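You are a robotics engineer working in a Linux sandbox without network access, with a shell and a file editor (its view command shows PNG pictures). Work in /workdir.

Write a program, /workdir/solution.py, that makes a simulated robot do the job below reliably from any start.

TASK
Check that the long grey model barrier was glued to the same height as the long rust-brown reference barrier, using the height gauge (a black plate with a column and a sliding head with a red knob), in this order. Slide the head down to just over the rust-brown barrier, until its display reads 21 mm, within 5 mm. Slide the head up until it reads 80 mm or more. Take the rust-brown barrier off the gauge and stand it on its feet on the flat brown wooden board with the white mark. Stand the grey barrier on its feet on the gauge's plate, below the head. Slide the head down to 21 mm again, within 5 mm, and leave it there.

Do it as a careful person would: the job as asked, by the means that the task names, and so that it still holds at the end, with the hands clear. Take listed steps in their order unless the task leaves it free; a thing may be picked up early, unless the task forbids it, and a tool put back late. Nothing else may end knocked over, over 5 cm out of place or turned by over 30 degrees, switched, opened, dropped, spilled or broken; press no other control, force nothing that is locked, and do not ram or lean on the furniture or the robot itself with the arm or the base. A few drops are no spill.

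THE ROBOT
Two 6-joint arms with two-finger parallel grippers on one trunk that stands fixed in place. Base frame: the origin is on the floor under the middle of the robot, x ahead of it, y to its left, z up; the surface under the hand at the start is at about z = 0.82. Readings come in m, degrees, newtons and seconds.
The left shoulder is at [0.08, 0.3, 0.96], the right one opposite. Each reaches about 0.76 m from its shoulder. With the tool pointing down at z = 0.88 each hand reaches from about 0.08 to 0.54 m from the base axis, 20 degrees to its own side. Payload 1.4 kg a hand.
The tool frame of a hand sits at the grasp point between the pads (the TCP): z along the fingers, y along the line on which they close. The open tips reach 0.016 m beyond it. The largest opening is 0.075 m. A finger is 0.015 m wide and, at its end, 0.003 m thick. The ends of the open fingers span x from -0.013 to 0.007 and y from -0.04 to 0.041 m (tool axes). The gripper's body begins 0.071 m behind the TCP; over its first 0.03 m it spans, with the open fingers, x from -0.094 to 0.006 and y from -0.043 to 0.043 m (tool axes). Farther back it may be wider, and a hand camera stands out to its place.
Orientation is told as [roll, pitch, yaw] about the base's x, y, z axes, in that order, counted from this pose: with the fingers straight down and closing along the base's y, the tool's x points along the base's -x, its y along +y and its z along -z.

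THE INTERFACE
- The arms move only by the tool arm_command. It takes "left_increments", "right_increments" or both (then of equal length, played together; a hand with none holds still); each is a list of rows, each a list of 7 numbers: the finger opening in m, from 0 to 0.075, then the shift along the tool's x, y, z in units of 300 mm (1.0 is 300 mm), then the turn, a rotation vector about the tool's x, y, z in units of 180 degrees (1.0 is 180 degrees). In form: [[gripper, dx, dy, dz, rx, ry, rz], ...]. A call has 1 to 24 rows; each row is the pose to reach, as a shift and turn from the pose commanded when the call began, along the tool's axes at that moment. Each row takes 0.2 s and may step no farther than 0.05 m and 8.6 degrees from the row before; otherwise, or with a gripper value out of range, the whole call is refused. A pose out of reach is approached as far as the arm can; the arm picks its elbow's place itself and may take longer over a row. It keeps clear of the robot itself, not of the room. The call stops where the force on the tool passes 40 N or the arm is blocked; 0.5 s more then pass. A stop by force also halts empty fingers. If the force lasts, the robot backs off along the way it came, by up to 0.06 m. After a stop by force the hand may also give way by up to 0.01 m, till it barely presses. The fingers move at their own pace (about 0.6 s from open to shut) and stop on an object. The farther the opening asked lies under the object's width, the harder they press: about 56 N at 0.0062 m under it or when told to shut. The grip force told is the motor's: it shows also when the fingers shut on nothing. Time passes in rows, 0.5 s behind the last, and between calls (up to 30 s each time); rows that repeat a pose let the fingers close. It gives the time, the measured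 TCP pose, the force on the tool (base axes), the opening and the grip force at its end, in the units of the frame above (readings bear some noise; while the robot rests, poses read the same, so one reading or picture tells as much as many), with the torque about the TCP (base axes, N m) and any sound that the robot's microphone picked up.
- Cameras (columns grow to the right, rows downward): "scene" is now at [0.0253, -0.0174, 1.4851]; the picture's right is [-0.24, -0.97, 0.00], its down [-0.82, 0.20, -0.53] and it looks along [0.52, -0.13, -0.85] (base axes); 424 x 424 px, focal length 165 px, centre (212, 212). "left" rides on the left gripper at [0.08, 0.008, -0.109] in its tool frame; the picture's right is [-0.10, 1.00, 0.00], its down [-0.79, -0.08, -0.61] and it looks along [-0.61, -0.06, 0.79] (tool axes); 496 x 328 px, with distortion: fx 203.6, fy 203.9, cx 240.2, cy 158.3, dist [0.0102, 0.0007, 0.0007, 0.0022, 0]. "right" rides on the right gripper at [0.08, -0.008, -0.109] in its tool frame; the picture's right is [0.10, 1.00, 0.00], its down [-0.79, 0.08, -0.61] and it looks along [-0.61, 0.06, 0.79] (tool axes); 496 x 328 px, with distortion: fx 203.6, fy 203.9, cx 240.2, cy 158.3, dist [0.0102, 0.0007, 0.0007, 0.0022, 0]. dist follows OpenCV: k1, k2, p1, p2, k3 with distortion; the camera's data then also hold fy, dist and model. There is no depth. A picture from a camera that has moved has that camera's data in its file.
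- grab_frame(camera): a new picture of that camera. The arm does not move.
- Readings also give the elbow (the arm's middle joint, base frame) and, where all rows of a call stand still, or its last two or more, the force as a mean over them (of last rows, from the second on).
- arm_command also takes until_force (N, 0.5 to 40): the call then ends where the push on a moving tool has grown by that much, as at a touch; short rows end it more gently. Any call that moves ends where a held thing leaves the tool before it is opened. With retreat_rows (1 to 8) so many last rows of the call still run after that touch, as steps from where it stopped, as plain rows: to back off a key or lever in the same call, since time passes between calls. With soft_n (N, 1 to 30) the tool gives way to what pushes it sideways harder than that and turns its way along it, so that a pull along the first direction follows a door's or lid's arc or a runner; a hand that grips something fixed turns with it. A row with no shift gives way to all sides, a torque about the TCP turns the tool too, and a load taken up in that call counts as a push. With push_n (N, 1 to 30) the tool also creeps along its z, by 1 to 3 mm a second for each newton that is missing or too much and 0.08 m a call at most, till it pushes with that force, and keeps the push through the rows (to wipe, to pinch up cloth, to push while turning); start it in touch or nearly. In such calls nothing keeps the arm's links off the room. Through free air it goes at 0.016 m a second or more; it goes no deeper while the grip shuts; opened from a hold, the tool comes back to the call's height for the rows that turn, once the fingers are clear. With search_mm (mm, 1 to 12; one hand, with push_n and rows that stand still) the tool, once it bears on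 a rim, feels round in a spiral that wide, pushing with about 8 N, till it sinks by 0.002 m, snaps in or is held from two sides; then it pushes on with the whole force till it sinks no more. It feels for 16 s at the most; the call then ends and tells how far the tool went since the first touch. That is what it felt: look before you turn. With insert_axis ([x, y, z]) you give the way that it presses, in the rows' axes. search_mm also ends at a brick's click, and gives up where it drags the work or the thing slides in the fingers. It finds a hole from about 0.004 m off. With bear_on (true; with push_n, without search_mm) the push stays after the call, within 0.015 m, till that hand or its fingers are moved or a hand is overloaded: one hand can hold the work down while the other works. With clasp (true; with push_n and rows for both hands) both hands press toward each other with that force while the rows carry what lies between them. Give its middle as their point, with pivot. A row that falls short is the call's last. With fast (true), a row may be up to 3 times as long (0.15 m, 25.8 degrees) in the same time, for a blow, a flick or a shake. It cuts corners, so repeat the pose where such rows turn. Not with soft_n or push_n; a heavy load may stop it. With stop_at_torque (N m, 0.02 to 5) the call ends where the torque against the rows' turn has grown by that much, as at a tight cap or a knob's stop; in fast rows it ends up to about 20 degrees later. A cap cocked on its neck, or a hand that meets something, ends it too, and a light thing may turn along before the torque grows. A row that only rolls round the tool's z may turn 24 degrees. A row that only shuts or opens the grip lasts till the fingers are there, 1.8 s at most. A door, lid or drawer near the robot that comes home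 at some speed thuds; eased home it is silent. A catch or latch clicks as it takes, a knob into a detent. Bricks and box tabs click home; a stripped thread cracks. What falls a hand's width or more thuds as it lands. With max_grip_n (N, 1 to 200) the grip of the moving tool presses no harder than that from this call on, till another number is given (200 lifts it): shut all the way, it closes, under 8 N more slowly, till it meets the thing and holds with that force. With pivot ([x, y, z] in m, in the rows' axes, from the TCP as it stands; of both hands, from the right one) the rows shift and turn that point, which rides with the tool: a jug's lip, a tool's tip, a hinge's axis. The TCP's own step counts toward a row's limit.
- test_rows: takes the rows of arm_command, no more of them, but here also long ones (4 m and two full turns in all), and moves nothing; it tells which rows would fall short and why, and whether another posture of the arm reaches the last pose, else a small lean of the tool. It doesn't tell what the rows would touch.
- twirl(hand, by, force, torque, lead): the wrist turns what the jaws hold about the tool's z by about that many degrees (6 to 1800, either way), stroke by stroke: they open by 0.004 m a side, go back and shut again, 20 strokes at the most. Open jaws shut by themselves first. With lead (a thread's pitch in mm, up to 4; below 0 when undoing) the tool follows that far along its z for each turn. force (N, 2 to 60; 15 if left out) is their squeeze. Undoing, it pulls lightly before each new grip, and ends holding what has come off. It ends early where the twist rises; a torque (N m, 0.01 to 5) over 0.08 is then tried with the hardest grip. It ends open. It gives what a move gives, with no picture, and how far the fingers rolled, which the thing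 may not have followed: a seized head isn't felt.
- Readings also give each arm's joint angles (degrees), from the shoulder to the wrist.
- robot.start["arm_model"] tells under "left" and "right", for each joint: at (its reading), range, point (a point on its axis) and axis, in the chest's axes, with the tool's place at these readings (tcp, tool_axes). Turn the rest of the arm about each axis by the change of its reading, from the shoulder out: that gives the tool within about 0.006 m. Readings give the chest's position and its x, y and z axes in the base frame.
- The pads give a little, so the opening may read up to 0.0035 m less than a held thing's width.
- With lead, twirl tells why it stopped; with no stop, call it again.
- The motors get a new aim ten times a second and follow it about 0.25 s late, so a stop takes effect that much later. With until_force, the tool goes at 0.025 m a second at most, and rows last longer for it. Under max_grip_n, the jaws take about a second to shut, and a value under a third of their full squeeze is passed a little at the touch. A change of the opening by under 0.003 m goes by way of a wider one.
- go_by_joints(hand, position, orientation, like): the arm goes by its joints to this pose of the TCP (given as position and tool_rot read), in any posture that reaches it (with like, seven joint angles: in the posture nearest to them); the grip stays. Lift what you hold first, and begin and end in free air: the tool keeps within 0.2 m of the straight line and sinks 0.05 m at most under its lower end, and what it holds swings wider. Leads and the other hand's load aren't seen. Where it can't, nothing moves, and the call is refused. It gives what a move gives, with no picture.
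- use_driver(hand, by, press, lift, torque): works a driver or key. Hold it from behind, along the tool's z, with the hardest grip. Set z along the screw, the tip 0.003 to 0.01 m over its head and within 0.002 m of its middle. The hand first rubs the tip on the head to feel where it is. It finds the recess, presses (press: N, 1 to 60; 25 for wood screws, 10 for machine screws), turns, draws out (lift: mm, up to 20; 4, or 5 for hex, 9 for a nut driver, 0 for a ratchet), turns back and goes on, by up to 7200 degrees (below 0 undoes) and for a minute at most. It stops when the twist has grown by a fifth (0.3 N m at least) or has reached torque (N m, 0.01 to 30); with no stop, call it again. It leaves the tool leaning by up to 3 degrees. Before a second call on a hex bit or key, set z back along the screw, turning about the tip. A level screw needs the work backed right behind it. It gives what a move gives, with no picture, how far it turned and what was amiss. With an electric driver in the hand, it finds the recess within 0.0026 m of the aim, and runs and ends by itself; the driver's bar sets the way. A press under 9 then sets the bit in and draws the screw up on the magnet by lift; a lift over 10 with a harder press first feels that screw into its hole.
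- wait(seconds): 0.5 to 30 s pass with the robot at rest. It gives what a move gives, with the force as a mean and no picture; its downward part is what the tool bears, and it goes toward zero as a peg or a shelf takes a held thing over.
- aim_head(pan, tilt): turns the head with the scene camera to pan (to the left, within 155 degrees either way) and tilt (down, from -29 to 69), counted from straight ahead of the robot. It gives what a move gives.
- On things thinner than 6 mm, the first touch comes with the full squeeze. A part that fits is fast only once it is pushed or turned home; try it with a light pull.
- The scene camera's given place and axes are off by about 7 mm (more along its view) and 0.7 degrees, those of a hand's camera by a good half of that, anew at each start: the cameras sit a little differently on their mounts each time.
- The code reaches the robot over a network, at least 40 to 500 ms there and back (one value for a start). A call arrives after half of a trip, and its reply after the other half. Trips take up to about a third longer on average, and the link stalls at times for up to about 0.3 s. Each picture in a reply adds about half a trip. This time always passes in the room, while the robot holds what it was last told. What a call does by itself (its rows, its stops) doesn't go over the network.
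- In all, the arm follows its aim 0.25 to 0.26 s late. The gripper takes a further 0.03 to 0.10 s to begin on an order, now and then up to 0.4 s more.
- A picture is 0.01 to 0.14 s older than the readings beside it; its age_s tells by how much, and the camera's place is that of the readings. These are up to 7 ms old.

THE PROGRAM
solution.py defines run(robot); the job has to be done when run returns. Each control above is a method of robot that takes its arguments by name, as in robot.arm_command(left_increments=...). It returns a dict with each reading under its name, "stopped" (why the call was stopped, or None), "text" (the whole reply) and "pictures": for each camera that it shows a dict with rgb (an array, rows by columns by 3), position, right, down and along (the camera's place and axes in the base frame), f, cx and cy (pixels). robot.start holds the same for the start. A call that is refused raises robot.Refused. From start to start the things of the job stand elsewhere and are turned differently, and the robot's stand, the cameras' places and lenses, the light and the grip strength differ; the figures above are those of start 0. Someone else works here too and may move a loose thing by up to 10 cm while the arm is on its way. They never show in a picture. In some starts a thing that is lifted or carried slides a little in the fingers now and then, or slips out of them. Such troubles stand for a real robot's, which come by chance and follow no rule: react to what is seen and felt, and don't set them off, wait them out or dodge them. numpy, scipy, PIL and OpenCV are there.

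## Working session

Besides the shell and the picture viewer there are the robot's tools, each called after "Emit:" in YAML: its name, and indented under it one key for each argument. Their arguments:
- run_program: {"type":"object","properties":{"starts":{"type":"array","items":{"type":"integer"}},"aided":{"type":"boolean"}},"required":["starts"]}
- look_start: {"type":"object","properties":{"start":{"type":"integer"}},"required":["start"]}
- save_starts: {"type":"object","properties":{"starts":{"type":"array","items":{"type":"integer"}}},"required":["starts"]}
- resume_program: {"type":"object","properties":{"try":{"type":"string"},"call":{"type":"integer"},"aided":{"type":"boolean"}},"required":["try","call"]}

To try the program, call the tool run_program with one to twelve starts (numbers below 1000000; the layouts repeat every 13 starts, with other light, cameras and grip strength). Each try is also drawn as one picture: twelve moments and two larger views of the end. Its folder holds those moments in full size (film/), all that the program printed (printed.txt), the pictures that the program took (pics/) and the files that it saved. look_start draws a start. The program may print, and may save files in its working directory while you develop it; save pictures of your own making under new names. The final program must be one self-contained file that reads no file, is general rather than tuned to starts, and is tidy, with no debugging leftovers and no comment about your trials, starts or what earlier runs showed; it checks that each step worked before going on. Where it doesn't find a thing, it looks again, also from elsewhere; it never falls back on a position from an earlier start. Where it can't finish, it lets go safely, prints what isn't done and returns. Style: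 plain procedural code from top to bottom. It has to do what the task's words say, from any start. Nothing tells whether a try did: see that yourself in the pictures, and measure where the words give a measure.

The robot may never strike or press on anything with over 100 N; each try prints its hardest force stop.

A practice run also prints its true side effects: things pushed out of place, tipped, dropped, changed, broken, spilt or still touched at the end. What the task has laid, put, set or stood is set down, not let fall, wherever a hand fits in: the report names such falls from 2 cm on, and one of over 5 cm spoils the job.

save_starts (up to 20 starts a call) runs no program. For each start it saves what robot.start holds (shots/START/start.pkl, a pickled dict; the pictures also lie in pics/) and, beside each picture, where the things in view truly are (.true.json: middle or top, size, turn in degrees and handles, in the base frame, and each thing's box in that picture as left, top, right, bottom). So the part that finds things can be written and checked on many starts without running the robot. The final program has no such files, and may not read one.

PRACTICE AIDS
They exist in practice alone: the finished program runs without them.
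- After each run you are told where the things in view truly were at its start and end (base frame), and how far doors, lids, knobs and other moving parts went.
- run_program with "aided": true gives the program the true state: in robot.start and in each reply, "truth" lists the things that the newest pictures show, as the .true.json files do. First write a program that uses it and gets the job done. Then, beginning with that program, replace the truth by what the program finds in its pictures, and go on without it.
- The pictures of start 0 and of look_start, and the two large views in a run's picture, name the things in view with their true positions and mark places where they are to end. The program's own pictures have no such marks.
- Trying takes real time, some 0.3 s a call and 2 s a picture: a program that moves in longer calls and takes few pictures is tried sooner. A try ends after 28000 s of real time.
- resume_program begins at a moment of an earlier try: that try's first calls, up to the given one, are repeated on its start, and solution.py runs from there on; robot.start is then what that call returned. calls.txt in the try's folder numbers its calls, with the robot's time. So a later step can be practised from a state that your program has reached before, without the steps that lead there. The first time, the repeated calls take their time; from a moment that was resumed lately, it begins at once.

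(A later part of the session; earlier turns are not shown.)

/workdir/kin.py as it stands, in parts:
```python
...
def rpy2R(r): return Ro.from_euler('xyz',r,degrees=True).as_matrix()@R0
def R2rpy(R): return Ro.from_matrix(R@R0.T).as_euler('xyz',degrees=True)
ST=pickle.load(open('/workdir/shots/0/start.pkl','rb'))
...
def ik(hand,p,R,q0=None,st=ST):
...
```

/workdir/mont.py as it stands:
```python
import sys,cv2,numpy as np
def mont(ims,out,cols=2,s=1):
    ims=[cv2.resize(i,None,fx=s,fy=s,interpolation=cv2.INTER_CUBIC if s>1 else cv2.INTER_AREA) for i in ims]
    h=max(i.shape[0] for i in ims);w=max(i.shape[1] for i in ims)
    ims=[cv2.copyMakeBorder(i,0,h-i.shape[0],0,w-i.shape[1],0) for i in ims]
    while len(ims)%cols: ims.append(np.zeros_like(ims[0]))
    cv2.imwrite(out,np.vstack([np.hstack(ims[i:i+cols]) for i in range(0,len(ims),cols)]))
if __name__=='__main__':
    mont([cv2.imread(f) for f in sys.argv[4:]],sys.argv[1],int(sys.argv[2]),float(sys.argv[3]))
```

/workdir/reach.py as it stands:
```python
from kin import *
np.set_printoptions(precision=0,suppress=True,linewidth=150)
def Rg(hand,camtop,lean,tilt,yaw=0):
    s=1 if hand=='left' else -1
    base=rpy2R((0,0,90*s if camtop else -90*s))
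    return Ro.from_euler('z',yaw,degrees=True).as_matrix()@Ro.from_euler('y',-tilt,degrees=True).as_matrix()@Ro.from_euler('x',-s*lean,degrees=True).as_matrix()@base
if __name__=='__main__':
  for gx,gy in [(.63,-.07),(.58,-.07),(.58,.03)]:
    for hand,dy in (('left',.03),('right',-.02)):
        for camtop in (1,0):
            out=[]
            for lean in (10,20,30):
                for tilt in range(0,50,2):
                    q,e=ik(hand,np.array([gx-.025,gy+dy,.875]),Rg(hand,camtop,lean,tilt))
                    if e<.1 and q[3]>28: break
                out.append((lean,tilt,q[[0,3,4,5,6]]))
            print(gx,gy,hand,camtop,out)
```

View /workdir/v/a.png

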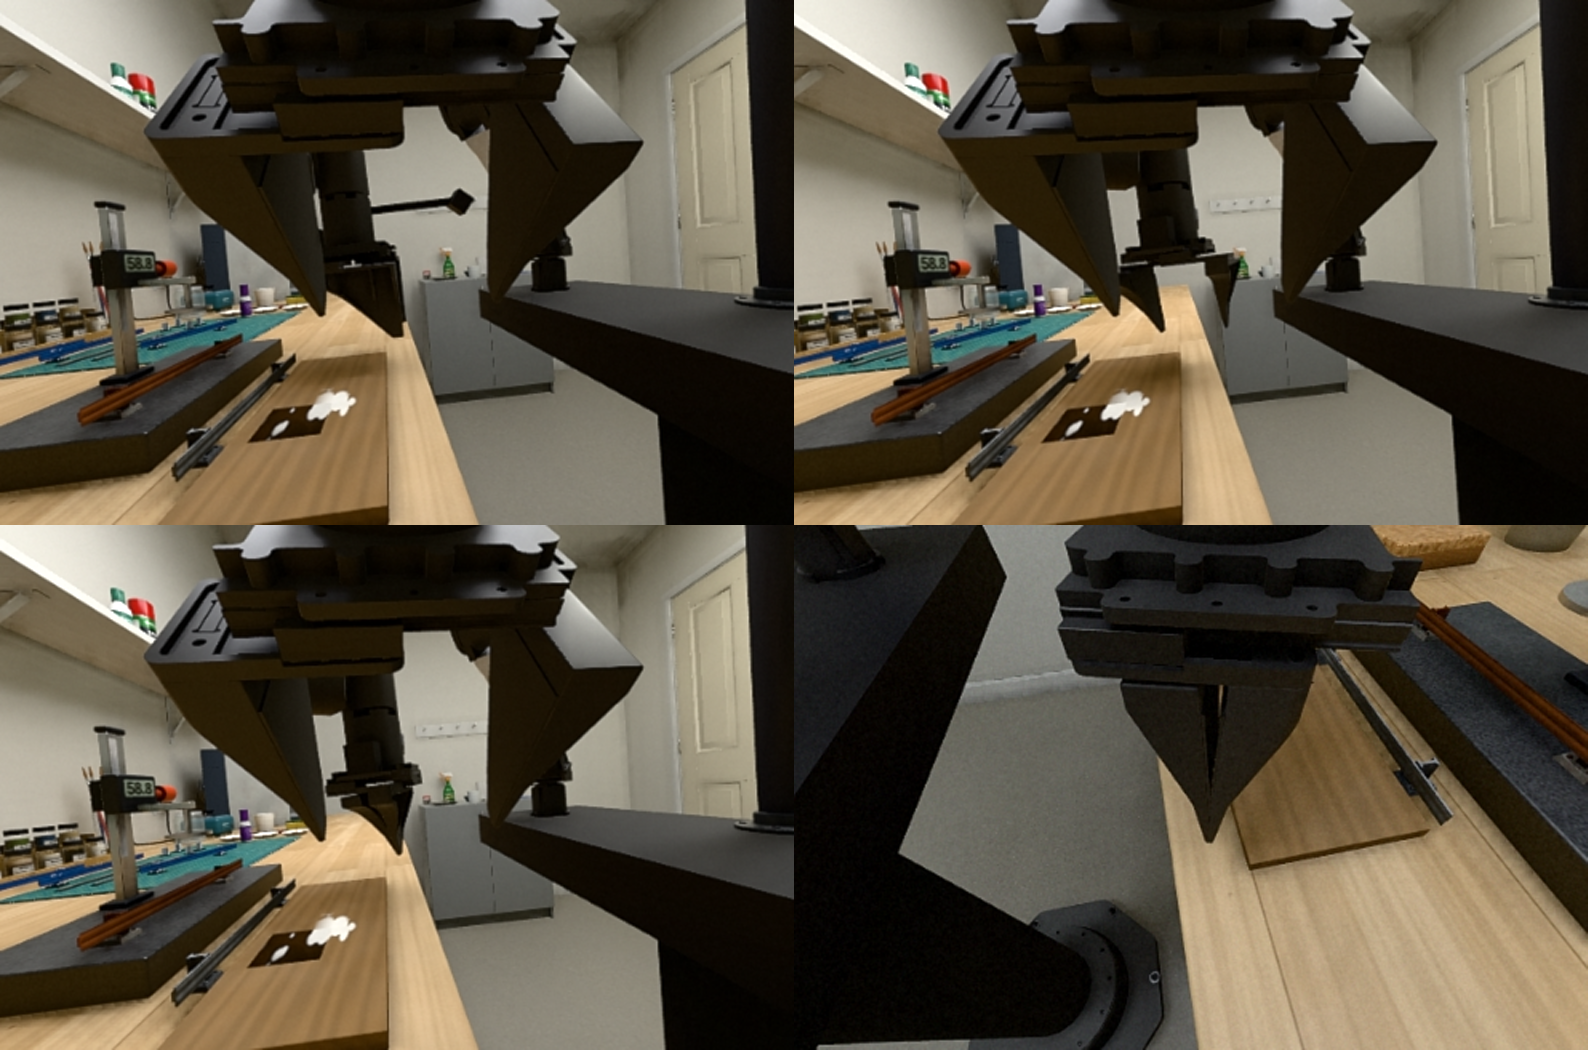

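```bash
cd /workdir; cat > dev.py <<'E'
import sys;sys.path.insert(0,'/workdir')
from kin import *
from reach import Rg
np.set_printoptions(precision=4,suppress=True,linewidth=170)
class A:
    def __init__(s,robot,h):
        s.r=robot;s.h=h;s.o=robot.start;s.p=np.array(s.o[h+'_position']);s.R=rpy2R(s.o[h+'_tool_rot']);s.g=.075
    def go(s,p,R):
        try:
            s.o=s.r.go_by_joints(hand=s.h,position=[float(x) for x in p],orientation=[float(x) for x in R2rpy(R)]);s.p=np.array(p);s.R=R;return s.o
        except s.r.Refused as e: print('refused',s.h,p,e)
    def mv(s,p,R=None,g=None,step=.03,hold=0,**k):
        R=s.R if R is None else R
        if g is not None:s.g=g
        d=s.R.T@(np.array(p)-s.p);w=Ro.from_matrix(s.R.T@R).as_rotvec(degrees=True)
        n=int(max(1,np.ceil(np.linalg.norm(d)/step),np.ceil(np.linalg.norm(w)/8)))
        rows=[[s.g]+list(d*i/n/.3)+list(w*i/n/180) for i in list(range(1,n+1))+[n]*hold]
        s.o=s.r.arm_command(**{s.h+'_increments':[[float(x) for x in r] for r in rows]},**k);s.p=np.array(p);s.R=R
        if s.o['stopped']:print('stopped',s.o['stopped'])
        return s.o
    def err(s):
        return np.round((np.array(s.o[s.h+'_position'])-s.p)*1000,1),np.round(Ro.from_matrix(rpy2R(s.o[s.h+'_tool_rot'])@s.R.T).as_rotvec(degrees=True),1),s.o[s.h+'_ft_force'],np.round(np.array(s.o[s.h+'_joint angles'])-ik(s.h,s.p,s.R,s.o[s.h+'_joint angles'],s.r.start if 'arm_model' in s.r.start else ST)[0],1)
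E
cat > solution.py <<'E'
import sys;sys.path.insert(0,'/workdir')
from dev import *
def run(robot):
    log=[]
    L=A(robot,'left');R=A(robot,'right')
    L.go((.36,.10,.90),rpy2R((0,-52,-90)))
    R.go((.33,.03,.87),rpy2R((0,0,0)))
    log.append((R.o,robot.grab_frame(camera='left')))
    L.go((.36,.25,.92),rpy2R((0,-40,-60)))
    R.go((.49,-.03,.89),Rg('right',1,20,0));print(*R.err())
    for d in [(0,0,-.002)]*5+[(0,0,.002)]*5+[(.002,0,0)]*4+[(-.002,0,0)]*4+[(0,.002,0)]*3+[(0,-.002,0)]*3+[(0,0,0)]*2+[(0,0,.02),(0,0,-.02),(0,0,0)]:
        R.mv(R.p+d);print(d,R.o['right_position'],*R.err())
    R.o=robot.wait(seconds=3);print(*R.err())
    R.mv(R.p,hold=5);print(*R.err())
    pickle.dump(log,open('log.pkl','wb'))
E
```

```text
(no output)
```

Emit:
run_program:
  starts: [4]
  aided: true

```text
start 4: the program ran to its end; ended at 34 s after 36 calls; force stops 0; side effects: none; picture: runs/005_start4/film.png
truly, at the start (base frame, m): height gauge head middle [0.607, -0.024, 0.943], slid to 0.0588 (shut 0.0, open 0.095); rusty model barrier middle [0.562, 0.0, 0.854], turned -90.0 degrees; diorama base board middle [0.429, 0.044, 0.824], turned 90.0 degrees; grey model barrier middle [0.495, 0.025, 0.829], turned -91.0 degrees; height gauge plate top [0.562, -0.02, 0.845], turned -90.0 degrees; sanding block middle [0.68, 0.26, 0.835], turned 0.0 degrees; ruler middle [0.63, 0.48, 0.821], turned -90.0 degrees; height gauge middle [0.58, -0.02, 0.915], turned -90.0 degrees; glued barrier rail middle [0.74, -0.341, 0.836], turned -106.0 degrees; glued barrier post middle [0.766, -0.274, 0.832], turned -106.0 degrees; cutting mat middle [0.765, -0.4, 0.821], turned -90.0 degrees; top drawer middle [0.518, 0.44, 0.537], slid to 0.0 (shut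 0.0, open 0.315); barrier rail middle [0.822, -0.325, 0.825], turned -89.0 degrees; offcut tin middle [0.84, 0.265, 0.84], turned -90.0 degrees
truly, at the end (base frame, m): height gauge head middle [0.607, -0.024, 0.943], slid to 0.0588 (shut 0.0, open 0.095); rusty model barrier middle [0.562, 0.0, 0.854], turned -90.0 degrees; diorama base board middle [0.429, 0.044, 0.824], turned 90.0 degrees; grey model barrier middle [0.495, 0.025, 0.829], turned -91.0 degrees; height gauge plate top [0.562, -0.02, 0.845], turned -90.0 degrees; height gauge middle [0.58, -0.02, 0.915], turned -90.0 degrees; sanding block middle [0.68, 0.26, 0.835], turned 0.0 degrees; glued barrier post middle [0.766, -0.274, 0.832], turned -106.0 degrees; ruler middle [0.63, 0.48, 0.821], turned -90.0 degrees; glued barrier rail middle [0.74, -0.341, 0.836], turned -106.0 degrees; barrier rail middle [0.822, -0.325, 0.825], turned -89.0 degrees
truly, parts that move: height gauge head slides from 0 (shut) to 95 (open) mm: 58.8 at the start, 58.8 to 58.8 on the way, 58.8 at the end; top drawer slides from 0 (shut) to 315 (open) mm: 0 at the start, 0 to 0 on the way, 0 at the end
6, -0.4] [ 0.  -0.7  0.   0.1 -0.1  0.4 -0. ]
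(0.002, 0, 0) [0.4941, -0.0304, 0.894] [ 0.1 -0.4  4. ] [-0.2 -0.7 -0. ] [-5.9, -1.9, 0.0] [ 0.1 -0.8  0.   0.3 -0.1  0.4  0.1]
(0.002, 0, 0) [0.4966, -0.0303, 0.894] [ 0.6 -0.3  4. ] [-0.2 -0.7 -0. ] [1.3, 1.0, 0.4] [ 0.1 -0.6  0.   0.1  0.   0.5  0.1]
(0.002, 0, 0) [0.4971, -0.0301, 0.8932] [-0.9 -0.1  3.2] [-0.2 -0.5 -0.1] [-9.5, -1.9, -2.2] [ 0.2 -0.7  0.   0.5 -0.1  0.5  0.2]
(-0.002, 0, 0) [0.497, -0.0297, 0.8935] [1.  0.3 3.5] [-0.2 -0.5 -0.1] [4.3, 1.1, 0.9] [ 0.1 -0.3  0.  -0.4  0.2  0.5  0.2]
(-0.002, 0, 0) [0.4944, -0.0301, 0.8894] [ 0.4 -0.1 -0.6] [-0.4  0.  -0. ] [3.3, 0.9, 0.6] [ 0.1  0.3  0.  -0.5  0.4  0.4  0.1]
(-0.002, 0, 0) [0.4922, -0.031, 0.8855] [ 0.2 -1.  -4.5] [-0.6  0.5  0.1] [4.3, 2.1, -0.8] [ 0.   0.8  0.  -0.6  0.4  0.4 -0. ]
(-0.002, 0, 0) [0.4894, -0.0311, 0.8816] [-0.6 -1.1 -8.4] [-0.8  0.8  0.1] [7.8, 3.7, -0.1] [ 0.   1.2  0.  -0.5  0.4  0.4 -0.1]
(0, 0.002, 0) [0.4889, -0.0304, 0.8814] [-1.1 -2.4 -8.6] [-0.8  0.9  0.1] [5.0, 1.8, -0.8] [-0.1  1.1  0.  -0.3  0.4  0.4 -0.3]
(0, 0.002, 0) [0.4887, -0.0292, 0.8813] [-1.3 -3.2 -8.7] [-0.8  0.9  0. ] [4.3, 1.9, -0.5] [-0.2  1.   0.   0.   0.3  0.4 -0.3]
(0, 0.002, 0) [0.4885, -0.0272, 0.8824] [-1.5 -3.2 -7.6] [-0.7  0.8  0.1] [-1.5, -0.8, -1.3] [-0.1  0.7  0.   0.2  0.3  0.3 -0.3]
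(0, -0.002, 0) [0.4888, -0.0276, 0.8824] [-1.2 -1.6 -7.6] [-0.7  0.8  0. ] [0.8, 0.3, -2.1] [-0.   0.9  0.  -0.1  0.2  0.4 -0.1]
(0, -0.002, 0) [0.4896, -0.0292, 0.8824] [-0.4 -1.2 -7.6] [-0.7  0.8 -0.1] [6.7, 2.3, 0.3] [ 0.   1.   0.  -0.4  0.4  0.4  0. ]
(0, -0.002, 0) [0.4898, -0.0297, 0.8831] [-0.2  0.3 -6.9] [-0.7  0.8 -0.1] [5.0, 2.1, -0.4] [ 0.1  1.1  0.  -0.6  0.4  0.4  0.2]
(0, 0, 0) [0.4898, -0.0297, 0.8831] [-0.2  0.3 -6.9] [-0.7  0.8 -0.1] [5.1, 2.0, -1.1] [ 0.1  1.1  0.  -0.6  0.4  0.4  0.2]
(0, 0, 0) [0.4898, -0.0297, 0.8831] [-0.2  0.3 -6.9] [-0.7  0.8 -0.1] [4.7, 2.0, 0.1] [ 0.1  1.1  0.  -0.6  0.4  0.4  0.2]
(0, 0, 0.02) [0.4872, -0.0306, 0.8993] [ -2.8  -0.6 -10.7] [-0.8  1.  -0.1] [0.8, -0.3, -2.4] [ 0.1  0.9  0.   0.6 -0.3  0.4  0.3]
(0, 0, -0.02) [0.4903, -0.0298, 0.89] [0.3 0.2 0. ] [-0.4  0.1 -0.1] [1.0, 1.0, 2.2] [ 0.1  0.2  0.  -0.5  0.5  0.3  0.2]
(0, 0, 0) [0.4904, -0.0299, 0.8902] [0.4 0.1 0.2] [-0.4  0.  -0.1] [2.3, 2.1, -0.1] [ 0.1  0.2  0.  -0.5  0.5  0.3  0.2]
[0.3 0.  0.1] [-0.4  0.1 -0.1] [2.4, 0.2, 1.3] [ 0.1  0.2  0.  -0.5  0.5  0.3  0.2]
[0.3 0.  0. ] [-0.4  0.1 -0.1] [2.6, 2.0, 1.1] [ 0.1  0.2  0.  -0.5  0.5  0.3  0.2]
```

```bash
cd /workdir; head -13 runs/005_start4/printed.txt; python3 -c "
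import pickle,cv2,numpy as np
from kin import *
l=pickle.load(open('runs/005_start4/log.pkl','rb'))
o,g=l[0];c=g['pictures']['left']
im=cv2.resize(((c['rgb'][:,:,::-1]/255.)**.6*255).astype(np.uint8),None,fx=3,fy=3,interpolation=cv2.INTER_CUBIC)
R=rpy2R(o['right_tool_rot'])
for x in np.arange(-.1,.11,.02):
  for z in np.arange(-.14,.03,.02):
    P=o['right_position']+R@[x,.0375,z]-c['position']
    if P@c['along']<.02: continue
    u=c['cx']+c['f']*(P@c['right'])/(P@c['along']);v=c['cy']+c['f']*(P@c['down'])/(P@c['along'])
    cv2.circle(im,(int(u*3),int(v*3)),3,(0,0,255) if abs(x)+abs(z)<1e-4 else (0,255,0),-1)
cv2.imwrite('v/a.png',im[::-1,::-1][100:800,300:1200])
"
```

```text
refused right (0.33, 0.03, 0.87) it found no way there; nothing moved
[ 0.8 -0.4  4.5] [-0.1 -0.8  0.1] [1.8, 0.2, 1.0] [ 0.  -0.8  0.   0.3 -0.3  0.4 -0.1]
(0, 0, -0.002) [0.4904, -0.0298, 0.8931] [0.4 0.2 5.1] [-0.1 -0.8  0.1] [-7.8, -3.5, -0.1] [ 0.1 -0.7  0.   0.1 -0.1  0.4 -0.1]
(0, 0, -0.002) [0.4908, -0.0307, 0.8917] [ 0.8 -0.7  5.7] [-0.2 -0.7  0.1] [0.6, 0.7, 0.2] [ 0.  -0.7  0.  -0.2  0.3  0.4 -0.1]
(0, 0, -0.002) [0.4909, -0.0302, 0.8909] [ 0.9 -0.2  6.9] [-0.2 -0.7  0.2] [-1.1, -0.7, 0.5] [ 0.  -0.7  0.  -0.5  0.6  0.4 -0.1]
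(0, 0, -0.002) [0.4915, -0.0303, 0.8895] [ 1.5 -0.3  7.5] [-0.1 -0.8  0.1] [2.8, 0.6, 2.1] [ 0.  -0.8  0.  -0.5  0.5  0.4 -0.1]
(0, 0, -0.002) [0.4912, -0.0306, 0.8874] [ 1.2 -0.6  7.4] [-0.1 -0.8  0.1] [0.1, -0.6, 1.4] [ 0.  -0.8  0.  -0.4  0.5  0.4 -0.1]
(0, 0, 0.002) [0.4911, -0.0306, 0.8873] [ 1.1 -0.6  5.3] [-0.1 -0.8  0. ] [-1.7, -0.6, 0.5] [ 0.  -0.7  0.  -0.1  0.1  0.4 -0.1]
(0, 0, 0.002) [0.4902, -0.0306, 0.8874] [ 0.2 -0.6  3.4] [-0.2 -0.7  0.1] [-0.4, -0.3, -0.5] [ 0.  -0.6  0.   0.2 -0.   0.4 -0.1]
(0, 0, 0.002) [0.4898, -0.0308, 0.8883] [-0.2 -0.8  2.3] [-0.2 -0.5  0.1] [-2.5, -1.6, 0.1] [ 0.  -0.5  0.   0.3  0.   0.4 -0.1]
(0, 0, 0.002) [0.4898, -0.0309, 0.8889] [-0.2 -0.9  0.9] [-0.3 -0.4  0.1] [-5.9, -2.3, -0.3] [ 0.  -0.4  0.   0.4 -0.2  0.4 -0.1]
(0, 0, 0.002) [0.4897, -0.0312, 0.8901] [-0.3 -1.2  0.1] [-0.3 -0.3  0.1] [-4.1, -1.3, -1.4] [ 0.  -0.3  0.   0.5 -0.2  0.4 -0.1]
(0.002, 0, 0) [0.4925, -0.0303, 0.8946] [ 0.5 -0.3  4.6] [-0.1 -0.8  0. ] [-7.6, -2.6, -0.4] [ 0.  -0.7  0.   0.1 -0.1  0.4 -0. ]
```

View /workdir/v/a.png

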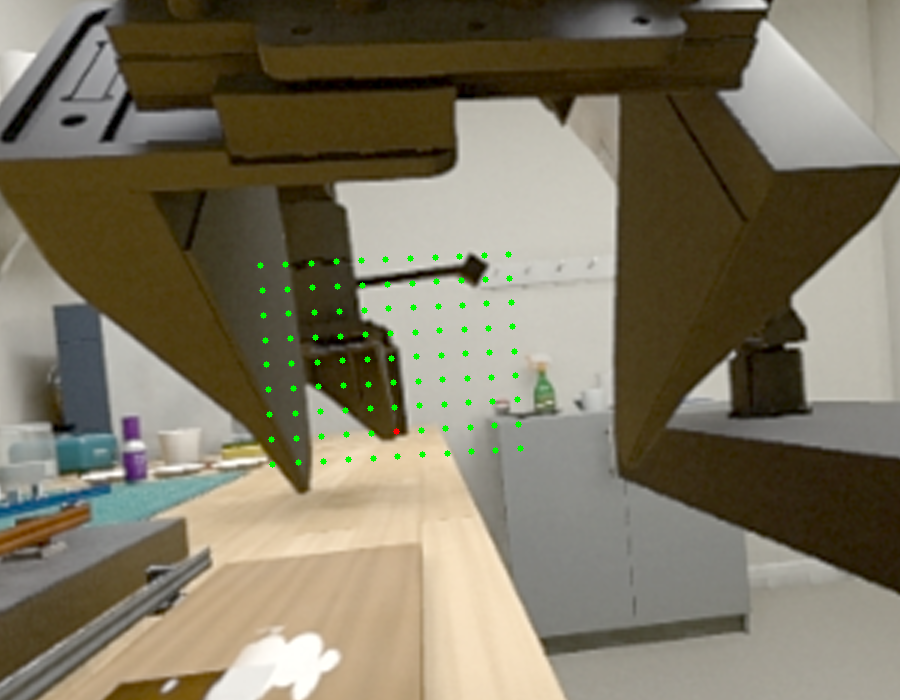

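```bash
cd /workdir; cat > solution.py <<'E'
import sys;sys.path.insert(0,'/workdir')
from dev import *
def run(robot):
    log=[]
    T={t['name']:t for t in robot.start['truth']}
    G=np.array(T['height gauge']['centre']);G[2]=.82
    L=A(robot,'left');R=A(robot,'right')
    def shot(a,tag):
        log.append((tag,a.h,a.o,robot.grab_frame(camera=a.h)['pictures'][a.h],a.p,a.R))
    if L.go((.36,.08,.90),rpy2R((0,-52,-90))) and R.go((.36,-.05,.87),rpy2R((0,0,0))):
        R.mv((.345,-.0,.87));shot(L,'finger');R.mv((.36,-.15,.89))
    L.go((.38,.28,.92),rpy2R((0,-30,-30)))
    for a,s in ((R,-1),(L,1)):
        for d,r in [((-.12,.04,.14),(0,-25,10)),((-.08,.0,.13),(0,-35,0)),((-.10,.12,.11),(0,-35,35)),((-.15,.18,.10),(0,-35,45)),((-.03,.15,.10),(0,-40,80))]:
            if a.go(G+np.array(d)*[1,s,1],rpy2R((0,r[1],-s*r[2]))):shot(a,'view')
        a.go((.38,s*.28,.92),rpy2R((0,-10,0)))
        for d,lean,tilt in [((-.16,.05,.06),10,0),((-.09,.0,.06),15,8),((-.09,.0,.045),15,8),((-.06,.05,.07),15,14),((-.025,.05,.065),15,20),((-.025,.13,.11),20,22),((0.03,.11,.14),40,28),((0.03,.085,.135),40,28),((0.0,.15,.135),40,28)]:
            if a.go(G+np.array(d)*[1,s,1],Rg(a.h,1,lean,tilt)):shot(a,'top')
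        a.go((.38,s*.28,.92),rpy2R((0,-10,0)))
    pickle.dump((robot.start,T,log),open('log.pkl','wb'))
E
```

```text
(no output)
```

Emit:
run_program:
  starts: [3,12]
  aided: true

```text
start 3: the program ran to its end; ended at 50 s after 63 calls; force stops 0; side effects: none; picture: runs/006_start3/film.png
truly, at the start (base frame, m): height gauge head middle [0.607, -0.024, 0.943], slid to 0.0588 (shut 0.0, open 0.095); rusty model barrier middle [0.562, 0.0, 0.854], turned -90.0 degrees; diorama base board middle [0.401, 0.051, 0.824], turned 90.0 degrees; grey model barrier middle [0.495, 0.025, 0.829], turned -91.0 degrees; height gauge plate top [0.562, -0.02, 0.845], turned -90.0 degrees; sanding block middle [0.68, 0.26, 0.835], turned 0.0 degrees; ruler middle [0.63, 0.48, 0.821], turned -90.0 degrees; height gauge middle [0.58, -0.02, 0.915], turned -90.0 degrees; glued barrier rail middle [0.74, -0.341, 0.836], turned -106.0 degrees; cutting mat middle [0.765, -0.4, 0.821], turned -90.0 degrees; top drawer middle [0.518, 0.44, 0.537], slid to 0.0 (shut 0.0, open 0.315); barrier rail middle [0.822, -0.325, 0.825], turned -89.0 degrees; offcut tin middle [0.84, 0.265, 0.84], turned -90.0 degrees
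truly, at the end (base frame, m): height gauge head middle [0.607, -0.024, 0.943], slid to 0.0588 (shut 0.0, open 0.095); rusty model barrier middle [0.565, -0.003, 0.854], turned -88.0 degrees; diorama base board middle [0.401, 0.051, 0.824], turned 90.0 degrees; grey model barrier middle [0.495, 0.025, 0.829], turned -91.0 degrees; height gauge plate top [0.562, -0.02, 0.845], turned -90.0 degrees; sanding block middle [0.68, 0.26, 0.835], turned 0.0 degrees; ruler middle [0.63, 0.48, 0.821], turned -90.0 degrees; height gauge middle [0.58, -0.02, 0.915], turned -90.0 degrees; glued barrier rail middle [0.74, -0.341, 0.836], turned -106.0 degrees; cutting mat middle [0.765, -0.4, 0.821], turned -90.0 degrees; top drawer middle [0.518, 0.44, 0.537], slid to 0.0 (shut 0.0, open 0.315)
truly, parts that move: height gauge head slides from 0 (shut) to 95 (open) mm: 58.8 at the start, 58.8 to 58.8 on the way, 58.8 at the end; top drawer slides from 0 (shut) to 315 (open) mm: 0 at the start, 0 to 0 on the way, 0 at the end; drying box power key slides from 0 (shut) to 2 (open) mm: -0 at the start, -0 to -0 on the way, -0 at the end
refused left [0.42 0.03 0.88] it found no way there; nothing moved
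refused left [ 0.49 -0.02  0.88] it found no way there; nothing moved
refused left [ 0.49  -0.02   0.865] it found no way there; nothing moved

start 12: the program ran to its end; ended at 51 s after 63 calls; force stops 0; side effects: none; picture: runs/006_start12/film.png
truly, at the start (base frame, m): height gauge head middle [0.557, 0.026, 0.943], slid to 0.0588 (shut 0.0, open 0.095); rusty model barrier middle [0.512, 0.05, 0.854], turned -90.0 degrees; diorama base board middle [0.361, -0.029, 0.824], turned -98.0 degrees; grey model barrier middle [0.445, 0.075, 0.829], turned -91.0 degrees; height gauge plate top [0.512, 0.03, 0.845], turned -90.0 degrees; sanding block middle [0.63, 0.31, 0.835], turned 0.0 degrees; glued barrier rail middle [0.69, -0.291, 0.836], turned -106.0 degrees; ruler middle [0.58, 0.53, 0.821], turned -90.0 degrees; height gauge middle [0.53, 0.03, 0.915], turned -90.0 degrees; cutting mat middle [0.715, -0.35, 0.821], turned -90.0 degrees; barrier rail middle [0.772, -0.275, 0.825], turned -89.0 degrees; super glue cap middle [0.7, -0.535, 0.895], turned -105.0 degrees; super glue bottle middle [0.7, -0.535, 0.865], turned -105.0 degrees; offcut tin middle [0.79, 0.315, 0.84], turned -90.0 degrees; pigment dish middle [0.6, -0.64, 0.826], turned -90.0 degrees; top drawer middle [0.468, 0.49, 0.537], slid to 0.0 (shut 0.0, open 0.315)
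truly, at the end (base frame, m): height gauge head middle [0.557, 0.026, 0.943], slid to 0.0588 (shut 0.0, open 0.095); rusty model barrier middle [0.522, 0.058, 0.854], turned -92.0 degrees; diorama base board middle [0.361, -0.029, 0.824], turned -98.0 degrees; grey model barrier middle [0.445, 0.075, 0.829], turned -91.0 degrees; height gauge plate top [0.512, 0.03, 0.845], turned -90.0 degrees; sanding block middle [0.63, 0.31, 0.835], turned 0.0 degrees; height gauge middle [0.53, 0.03, 0.915], turned -90.0 degrees; glued barrier rail middle [0.69, -0.291, 0.836], turned -106.0 degrees; glued barrier post middle [0.68, -0.358, 0.832], turned -100.0 degrees; ruler middle [0.58, 0.53, 0.821], turned -90.0 degrees; glued barrier post middle [0.716, -0.224, 0.832], turned -106.0 degrees; cutting mat middle [0.715, -0.35, 0.821], turned -90.0 degrees; barrier rail middle [0.772, -0.275, 0.825], turned -89.0 degrees; offcut tin middle [0.79, 0.315, 0.84], turned -90.0 degrees; pigment dish middle [0.6, -0.64, 0.826], turned -90.0 degrees; barrier rail middle [0.804, -0.26, 0.825], turned -91.0 degrees
truly, parts that move: height gauge head slides from 0 (shut) to 95 (open) mm: 58.8 at the start, 58.8 to 58.8 on the way, 58.8 at the end; top drawer slides from 0 (shut) to 315 (open) mm: 0 at the start, 0 to 0 on the way, 0 at the end; drying box power key slides from 0 (shut) to 2 (open) mm: -0 at the start, -0 to -0 on the way, -0 at the end
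refused right [ 0.37 -0.02  0.88] it found no way there; nothing moved
refused right [0.44 0.03 0.88] it found no way there; nothing moved
refused right [0.44  0.03  0.865] it found no way there; nothing moved
```

```bash
cd /workdir; python3 -c "
import pickle,cv2
from mont import mont
st,T,l=pickle.load(open('runs/006_start3/log.pkl','rb'))
ims=[e[3]['rgb'][::-1,::-1,::-1].copy() for e in l]
for i,m in enumerate(ims): cv2.putText(m,str(i),(5,20),0,.7,(0,255,0),2)
print(len(ims))
mont([ims[i] for i in (0,3,4,5,6,7,8,10,11,12,13,14,17,18,21)],'v/a.png',3,1.1)
"
```

```text
26
```

View /workdir/v/a.png

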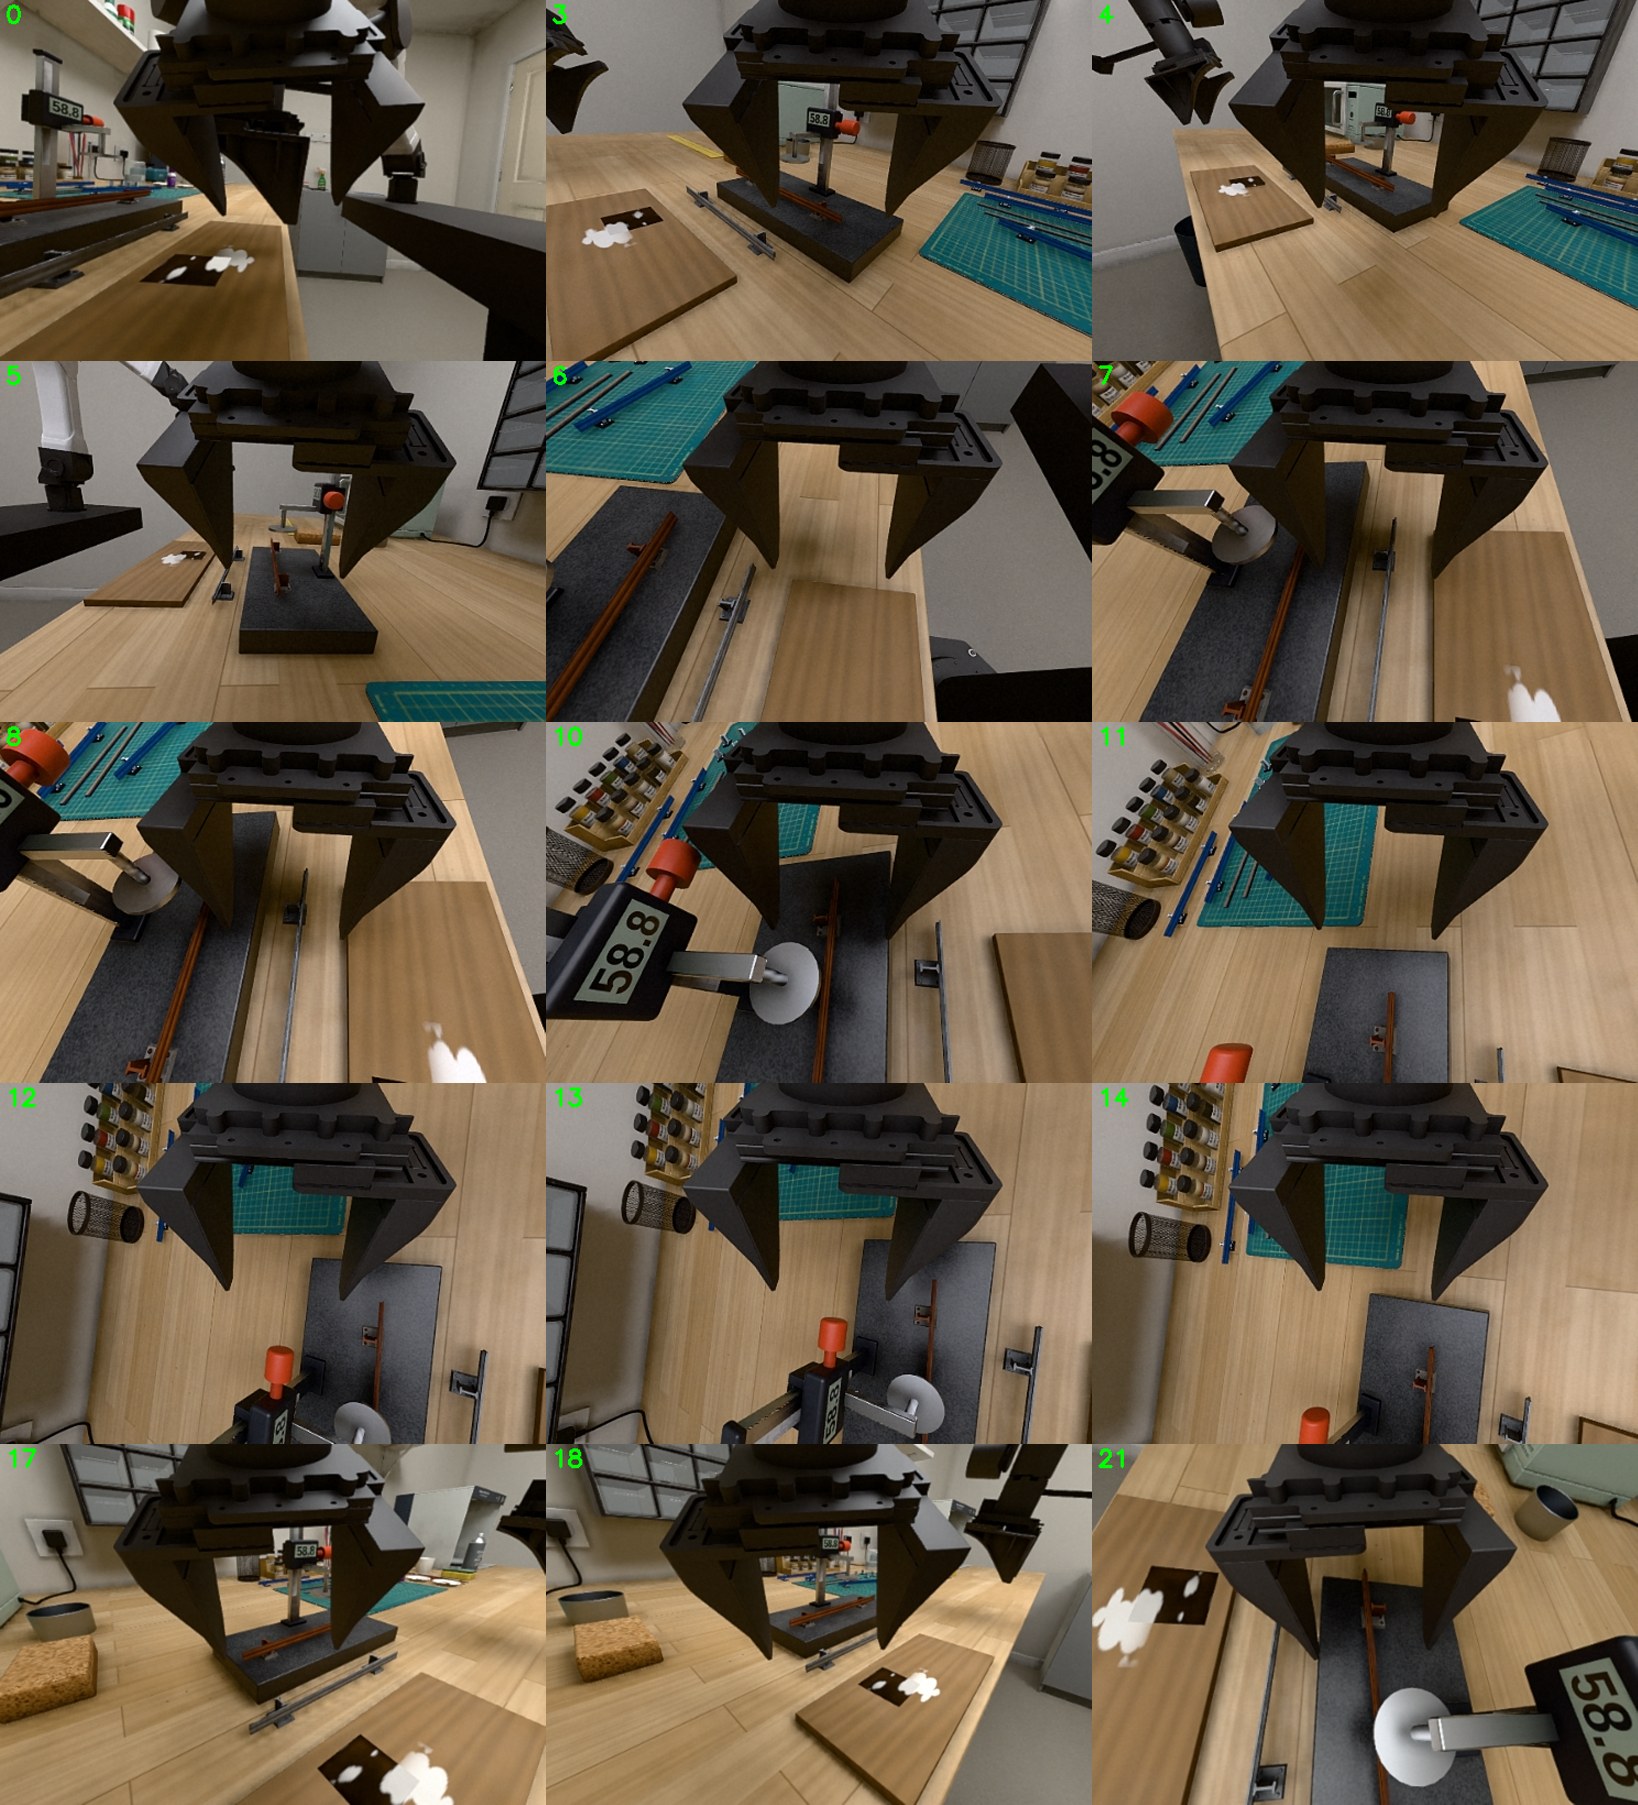

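```bash
cd /workdir; cat > vis0.py <<'E'
import numpy as np,cv2,itertools
from kin import *
def camof(c):
    R=np.array([c['right'],c['down'],c['along']]).T
    u,_,vt=np.linalg.svd(R);return np.array(c['position']),u@vt
def pix(c,Q):
    z=np.maximum(Q[...,2],1e-3);x=Q[...,0]/z;y=Q[...,1]/z
    k1,k2,p1,p2,k3=c.get('dist',[0]*5);r=np.minimum(x*x+y*y,4);s=1+k1*r+k2*r*r+k3*r**3
    return np.stack([c['cx']+c['f']*(x*s+2*p1*x*y+p2*(r+2*x*x)),c['cy']+c.get('fy',c['f'])*(y*s+p1*(r+2*y*y)+2*p2*x*y)],-1)-OFF
OFF=0.
def proj(c,pose,P): return pix(c,(np.asarray(P)-pose[0])@pose[1])
def samp(im,uv):
    sh=uv.shape[:-1];uv=uv.reshape(-1,sh[-1],2).astype(np.float32)
    return cv2.remap(im,uv,None,cv2.INTER_LINEAR,borderMode=cv2.BORDER_CONSTANT).reshape(sh+im.shape[2:])
def box_sil(lo,hi,eye,step=.003):
    lo=np.array(lo);hi=np.array(hi);P=[];D=[];N=[]
    for a in range(3):
        b,c=(a+1)%3,(a+2)%3
        for sb,sc in itertools.product((-1,1),(-1,1)):
            p=np.zeros(3);p[b]=hi[b] if sb>0 else lo[b];p[c]=hi[c] if sc>0 else lo[c]
            if ((eye[b]-p[b])*sb>0)==((eye[c]-p[c])*sc>0):continue
            for t in np.arange(lo[a]+step,hi[a]-step*.7,step):
                q=p.copy();q[a]=t;P.append(q);D.append(np.eye(3)[a]);N.append(np.eye(3)[b]*sb+np.eye(3)[c]*sc)
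    return np.array(P),np.array(D),np.array(N)
def normals(c,pose,P,D,N):
    u=proj(c,pose,P);t=proj(c,pose,P+D*1e-3)-u;n=t[:,::-1]*[1,-1];n/=np.linalg.norm(n,axis=1)[:,None]+1e-12
    return u,n*np.sign(((proj(c,pose,P+N*1e-3)-u)*n).sum(1))[:,None]
def pert(pose,x): return pose[0]+x[:3],Ro.from_rotvec(x[3:]).as_matrix()@pose[1]
def fit(c,G,pose0=None):
    pose0=pose0 or camof(c);rgb=c['rgb'].astype(np.float32)
    F=rgb[...,0];W=np.clip((rgb[...,0]-rgb[...,2])/40,0,1)*np.clip((rgb[...,1]-50)/30,0,1)
    lo,hi=G+[-.06,-.125,0],G+[.06,.125,.025]
    P,D,N=box_sil(lo,hi,pose0[0],.006);u,n=normals(c,pose0,P,D,N)
    B=cv2.GaussianBlur(W,(0,0),2.5);g=np.dstack([cv2.Sobel(B,-1,1,0),cv2.Sobel(B,-1,0,1)])
    ws=np.radians(np.array(list(itertools.product(range(-10,11),range(-10,11),range(-8,9,2)))))
    Rs=pose0[1]@Ro.from_rotvec(ws).as_matrix()
    sc=(samp(g,pix(c,(P-pose0[0])@Rs))*n).sum(-1).clip(0).sum(1)
    pose=(pose0[0],Rs[sc.argmax()]);x=np.r_[0,0,0,Ro.from_matrix(pose[1]@pose0[1].T).as_rotvec()]
    pr=np.r_[[1/.015]*3,[1/.07]*3]
    for w in (10,6,4,3,2,2):
        pose=pert(pose0,x);P,D,N=box_sil(lo,hi,pose[0]);u,n=normals(c,pose,P,D,N)
        s=np.arange(-w-1,w+1.01,.25);pf=samp(F,u[:,None]+n[:,None]*s[:,None]);d=pf[:,6:]-pf[:,:-6];s=s[3:-3]
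        k=d[:,1:-1].argmax(1)+1;i=np.arange(len(k));a,b,cc=d[i,k-1],d[i,k],d[i,k+1]
        off=s[k]+.25*np.clip(.5*(a-cc)/np.minimum(a-2*b+cc,-1e-6),-1,1);m=u+n*off[:,None]
        ok=(b>15)&(samp(W,m+3*n)>.6)&(samp(W,m-3*n)<.3)&(m>5).all(1)&(m<[490,322]).all(1)
        f=lambda x:((proj(c,pert(pose0,x),P[ok])-m[ok])*n[ok]).sum(1)
        for it in range(5):
            r=f(x);J=np.array([(f(x+e*1e-5)-r)/1e-5 for e in np.eye(6)]).T
            wt=1/(1+(r/(w/3))**2)**2/.7**2
            H=J.T@(J*wt[:,None]);x=x-np.linalg.solve(H+np.diag(pr**2),J.T@(wt*r)+pr**2*x)
    inl=abs(r)<.8
    return pert(pose0,x),x,H,(P[ok][inl],m[ok][inl],n[ok][inl]),r[inl].std()
if __name__=='__main__':
    import sys
    np.set_printoptions(precision=1,suppress=True,linewidth=170)
    for d in sys.argv[1:]:
        st,T,l=pickle.load(open(d+'/log.pkl','rb'));G=np.array(T['height gauge']['centre']);G[2]=.82;res=[]
        for i,(tag,h,o,c,p,R) in enumerate(l):
            pose,x,H,M,rms=fit(c,G);res.append((pose,x,H,M))
            p0=camof(c);tip=np.array(o[h+'_position']);tt=pose[0]+pose[1]@p0[1].T@(tip-p0[0])
            sd=np.sqrt(np.diag(np.linalg.inv(H+np.eye(6))))
            print(i,h[0],len(M[0]),'%.2f'%rms,(tt-tip)*1000,np.degrees(x[3:]),'sd %.1f'%(sd[:3].max()*1000),np.array(o[h+'_joint angles'])[[0,1,3,4,5,6]].round())
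        pickle.dump(res,open(d+'/fit.pkl','wb'))
E
time python3 vis0.py runs/006_start3 runs/006_start12
```

```text
0 l 44 0.17 [ 44.6   6.7 -26.5] [4.  7.9 8.7] sd 137.3 [ 21.  11. 120.  24.  43. -58.]
1 r 203 0.15 [-8.9 -2.5  1.8] [-3.7 -1.   0.9] sd 1.6 [32. 31. 70. 56. 99. 21.]
2 r 228 0.19 [-10.   -1.3   0.7] [-4.  -0.8  0.5] sd 1.2 [ 36.  38.  64.  49. 110.  31.]
3 r 206 0.16 [-8.7 -5.9 -0.7] [-3.5 -0.2  0.1] sd 1.2 [ 19.  20.  97.  30.  81. -13.]
4 r 160 0.15 [-9.4 -7.  -1.2] [-3.3  0.1  0.4] sd 2.3 [ 10.   8. 113.  29.  71. -29.]
5 r 194 0.13 [-3.6 -6.8 -2.1] [-3.1 -0.1  1.2] sd 0.7 [  7.  46.  57.  63.  52. -68.]
6 r 101 0.11 [-0.2  1.2  3.9] [-3.4 -0.1  2. ] sd 3.8 [ 24.  29.  93.  54.  81. 114.]
7 r 104 0.15 [0.7 2.8 4.5] [-3.7  0.5  1.4] sd 3.4 [ 25.  39.  78.  49.  81. 116.]
8 r 101 0.16 [0.5 1.4 2.2] [-3.7 -0.2  1.4] sd 3.2 [ 25.  41.  79.  46.  80. 116.]
9 r 98 0.13 [-0.7  3.5  1.3] [-3.6  0.5  1.3] sd 2.2 [ 19.  39.  81.  44.  80. 109.]
10 r 96 0.13 [-5.2  6.7  4.3] [-3.2 -0.1  1.4] sd 2.7 [ 18.  40.  78.  38.  82. 107.]
11 r 100 0.14 [-3.8  2.4  1.8] [-3.  -0.1  0.8] sd 7.3 [ 6. 35. 81. 40. 73. 97.]
12 r 114 0.14 [-2.5  5.5 -1.8] [-2.8 -0.4  0.4] sd 13.5 [ 4. 47. 62. 40. 52. 94.]
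13 r 110 0.14 [-0.2  2.5 -1.4] [-2.9  0.   0.1] sd 8.0 [ 6. 47. 62. 37. 53. 96.]
14 r 122 0.19 [-2.6  1.7 -2.1] [-2.9 -0.4  0.4] sd 13.1 [-1. 42. 74. 38. 50. 88.]
15 l 179 0.17 [-16.3  17.9  -2.4] [1.5 4.1 3.1] sd 2.4 [ 36.  37.  60.  60. 100.  24.]
16 l 238 0.18 [-14.3  16.5  -5.8] [1.5 4.1 3.2] sd 1.2 [ 40.  46.  50.  56. 111.  34.]
17 l 157 0.16 [-16.5  18.8  -8.7] [0.3 5.8 3. ] sd 2.1 [24. 23. 94. 30. 84. -8.]
18 l 94 0.16 [-10.   -9.7 -15.6] [-0.6  5.3  2.3] sd 23.1 [ 17.  10. 112.  27.  75. -24.]
19 l 159 0.21 [-16.   15.1  -9.9] [1.5 9.2 3. ] sd 1.1 [ 12.  46.  56.  60.  54. -63.]
20 l 111 0.15 [-2.7  5.2  5.6] [1.1 6.3 3.5] sd 3.9 [ 23.  40.  76.  45.  82. 113.]
21 l 102 0.11 [-1.4  4.7  1.1] [0.8 6.8 3.2] sd 1.6 [ 23.  44.  72.  40.  84. 111.]
22 l 111 0.13 [-6.1  6.1 -4.3] [-1.3  3.7  2.9] sd 5.7 [ 12.  36.  79.  40.  75. 102.]
23 l 105 0.15 [-12.9  -0.1  -1.3] [-1.5  2.3  1.9] sd 212.4 [ 8. 48. 63. 36. 54. 99.]
24 l 110 0.17 [-12.1   3.9  -1.2] [-1.2  2.2  2.2] sd 139.3 [ 10.  48.  62.  35.  55. 101.]
25 l 105 0.19 [-8.7 -0.  -3.6] [-1.9  3.1  2.1] sd 20.2 [ 4. 41. 76. 34. 52. 94.]
0 l 54 0.34 [ 38.2   0.7 -32.2] [1.2 8.1 0.8] sd 26.3 [ 21.  11. 120.  24.  43. -57.]
1 r 206 0.21 [-3.8 -5.7 -4.1] [-1.7 -2.3 -2.4] sd 1.5 [ 42.  29.  73.  56. 102.  29.]
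2 r 217 0.24 [-2.4 -7.4 -3.4] [-1.4 -2.6 -2.4] sd 1.2 [ 45.  37.  64.  52. 113.  39.]
3 r 208 0.14 [-2.1 -7.6 -3. ] [-1.5 -0.3 -2.9] sd 1.2 [ 29.  14. 105.  26.  87.  -5.]
4 r 169 0.17 [-2.9 -9.1 -4.4] [-1.6  0.1 -2.9] sd 2.3 [ 21.   0. 122.  26.  77. -20.]
5 r 192 0.16 [ 1.4 -4.3 -4.7] [-2.4  1.6 -2. ] sd 0.6 [ 14.  33.  78.  50.  54. -60.]
6 r 107 0.15 [-1.5 -3.1 -5.6] [-3.  -0.1 -2.7] sd 1.9 [ 27.  31.  92.  38.  83. 117.]
7 r 98 0.16 [-4.4  0.8 -4.1] [-2.5 -0.1 -2.5] sd 2.1 [ 26.  34.  88.  33.  85. 115.]
8 r 110 0.18 [-3.2 -2.3 -6.8] [-2.1 -0.2 -3. ] sd 5.2 [ 15.  25.  95.  33.  77. 104.]
9 r 114 0.14 [-4.1  1.8 -8.9] [-1.2  0.1 -2.8] sd 15.9 [ 10.  35.  83.  27.  56. 101.]
10 r 112 0.14 [-3.9  0.8 -9.6] [-1.6 -0.7 -3. ] sd 5.6 [ 13.  36.  83.  25.  57. 103.]
11 r 128 0.23 [ 2.2  0.1 -8.6] [-1.5  3.2 -2.8] sd 9.0 [ 5. 30. 94. 25. 53. 96.]
12 l 179 0.16 [-3.8  9.3 -4.3] [1.9 1.4 3.5] sd 2.0 [ 35.  19.  87.  50. 100.  23.]
13 l 237 0.19 [-1.7  9.9 -4.9] [1.8 1.4 3.8] sd 1.2 [ 39.  26.  82.  44. 111.  33.]
14 l 160 0.15 [-5.5  7.8 -7.5] [1.2 3.  3.8] sd 1.9 [ 20.   9. 111.  27.  82. -12.]
15 l 96 0.13 [-5.1 -6.5 -8.7] [0.6 3.5 3.3] sd 58.9 [ 10.  -3. 125.  28.  71. -30.]
16 l 161 0.12 [-5.1  7.  -4.2] [1.6 4.3 3.3] sd 0.9 [  7.  32.  80.  55.  53. -68.]
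17 l 82 0.12 [ 3.5 11.7 -2.2] [1.5 2.6 3. ] sd 11.3 [ 25.  18. 108.  49.  81. 116.]
18 l 76 0.25 [ 0.9 15.8 -3.4] [0.  2.1 1.3] sd 5.9 [ 27.  29.  95.  42.  81. 117.]
19 l 46 0.30 [  4.6 -27.6 -10.8] [-2.   0.5 -1.5] sd 150.9 [ 27.  30.  96.  39.  81. 117.]
20 l 90 0.14 [ -2.1 -17.6  -9.3] [ 1.4 -0.2  3.5] sd 73.8 [ 20.  28.  98.  38.  81. 110.]
21 l 96 0.12 [ 3.8  4.9 -4.5] [1.2 4.  3.4] sd 1.4 [ 19.  30.  96.  31.  82. 108.]
22 l 108 0.14 [ 1.6  6.1 -7.5] [-0.3  2.9  3.3] sd 5.4 [ 6. 24. 98. 34. 73. 96.]
23 l 109 0.12 [-3.5  0.9 -6.4] [-0.   1.4  2.4] sd 32.5 [ 3. 35. 83. 32. 52. 93.]
24 l 111 0.16 [ 2.6  4.5 -5.9] [-0.   3.5  2.8] sd 11.5 [ 5. 35. 84. 29. 52. 96.]
25 l 93 0.12 [-2.3  4.2 -9.7] [-0.8  1.1  2.6] sd 43.7 [-3. 31. 92. 32. 49. 87.]
real	0m3.103s
user	0m2.841s
sys	0m0.515s
```

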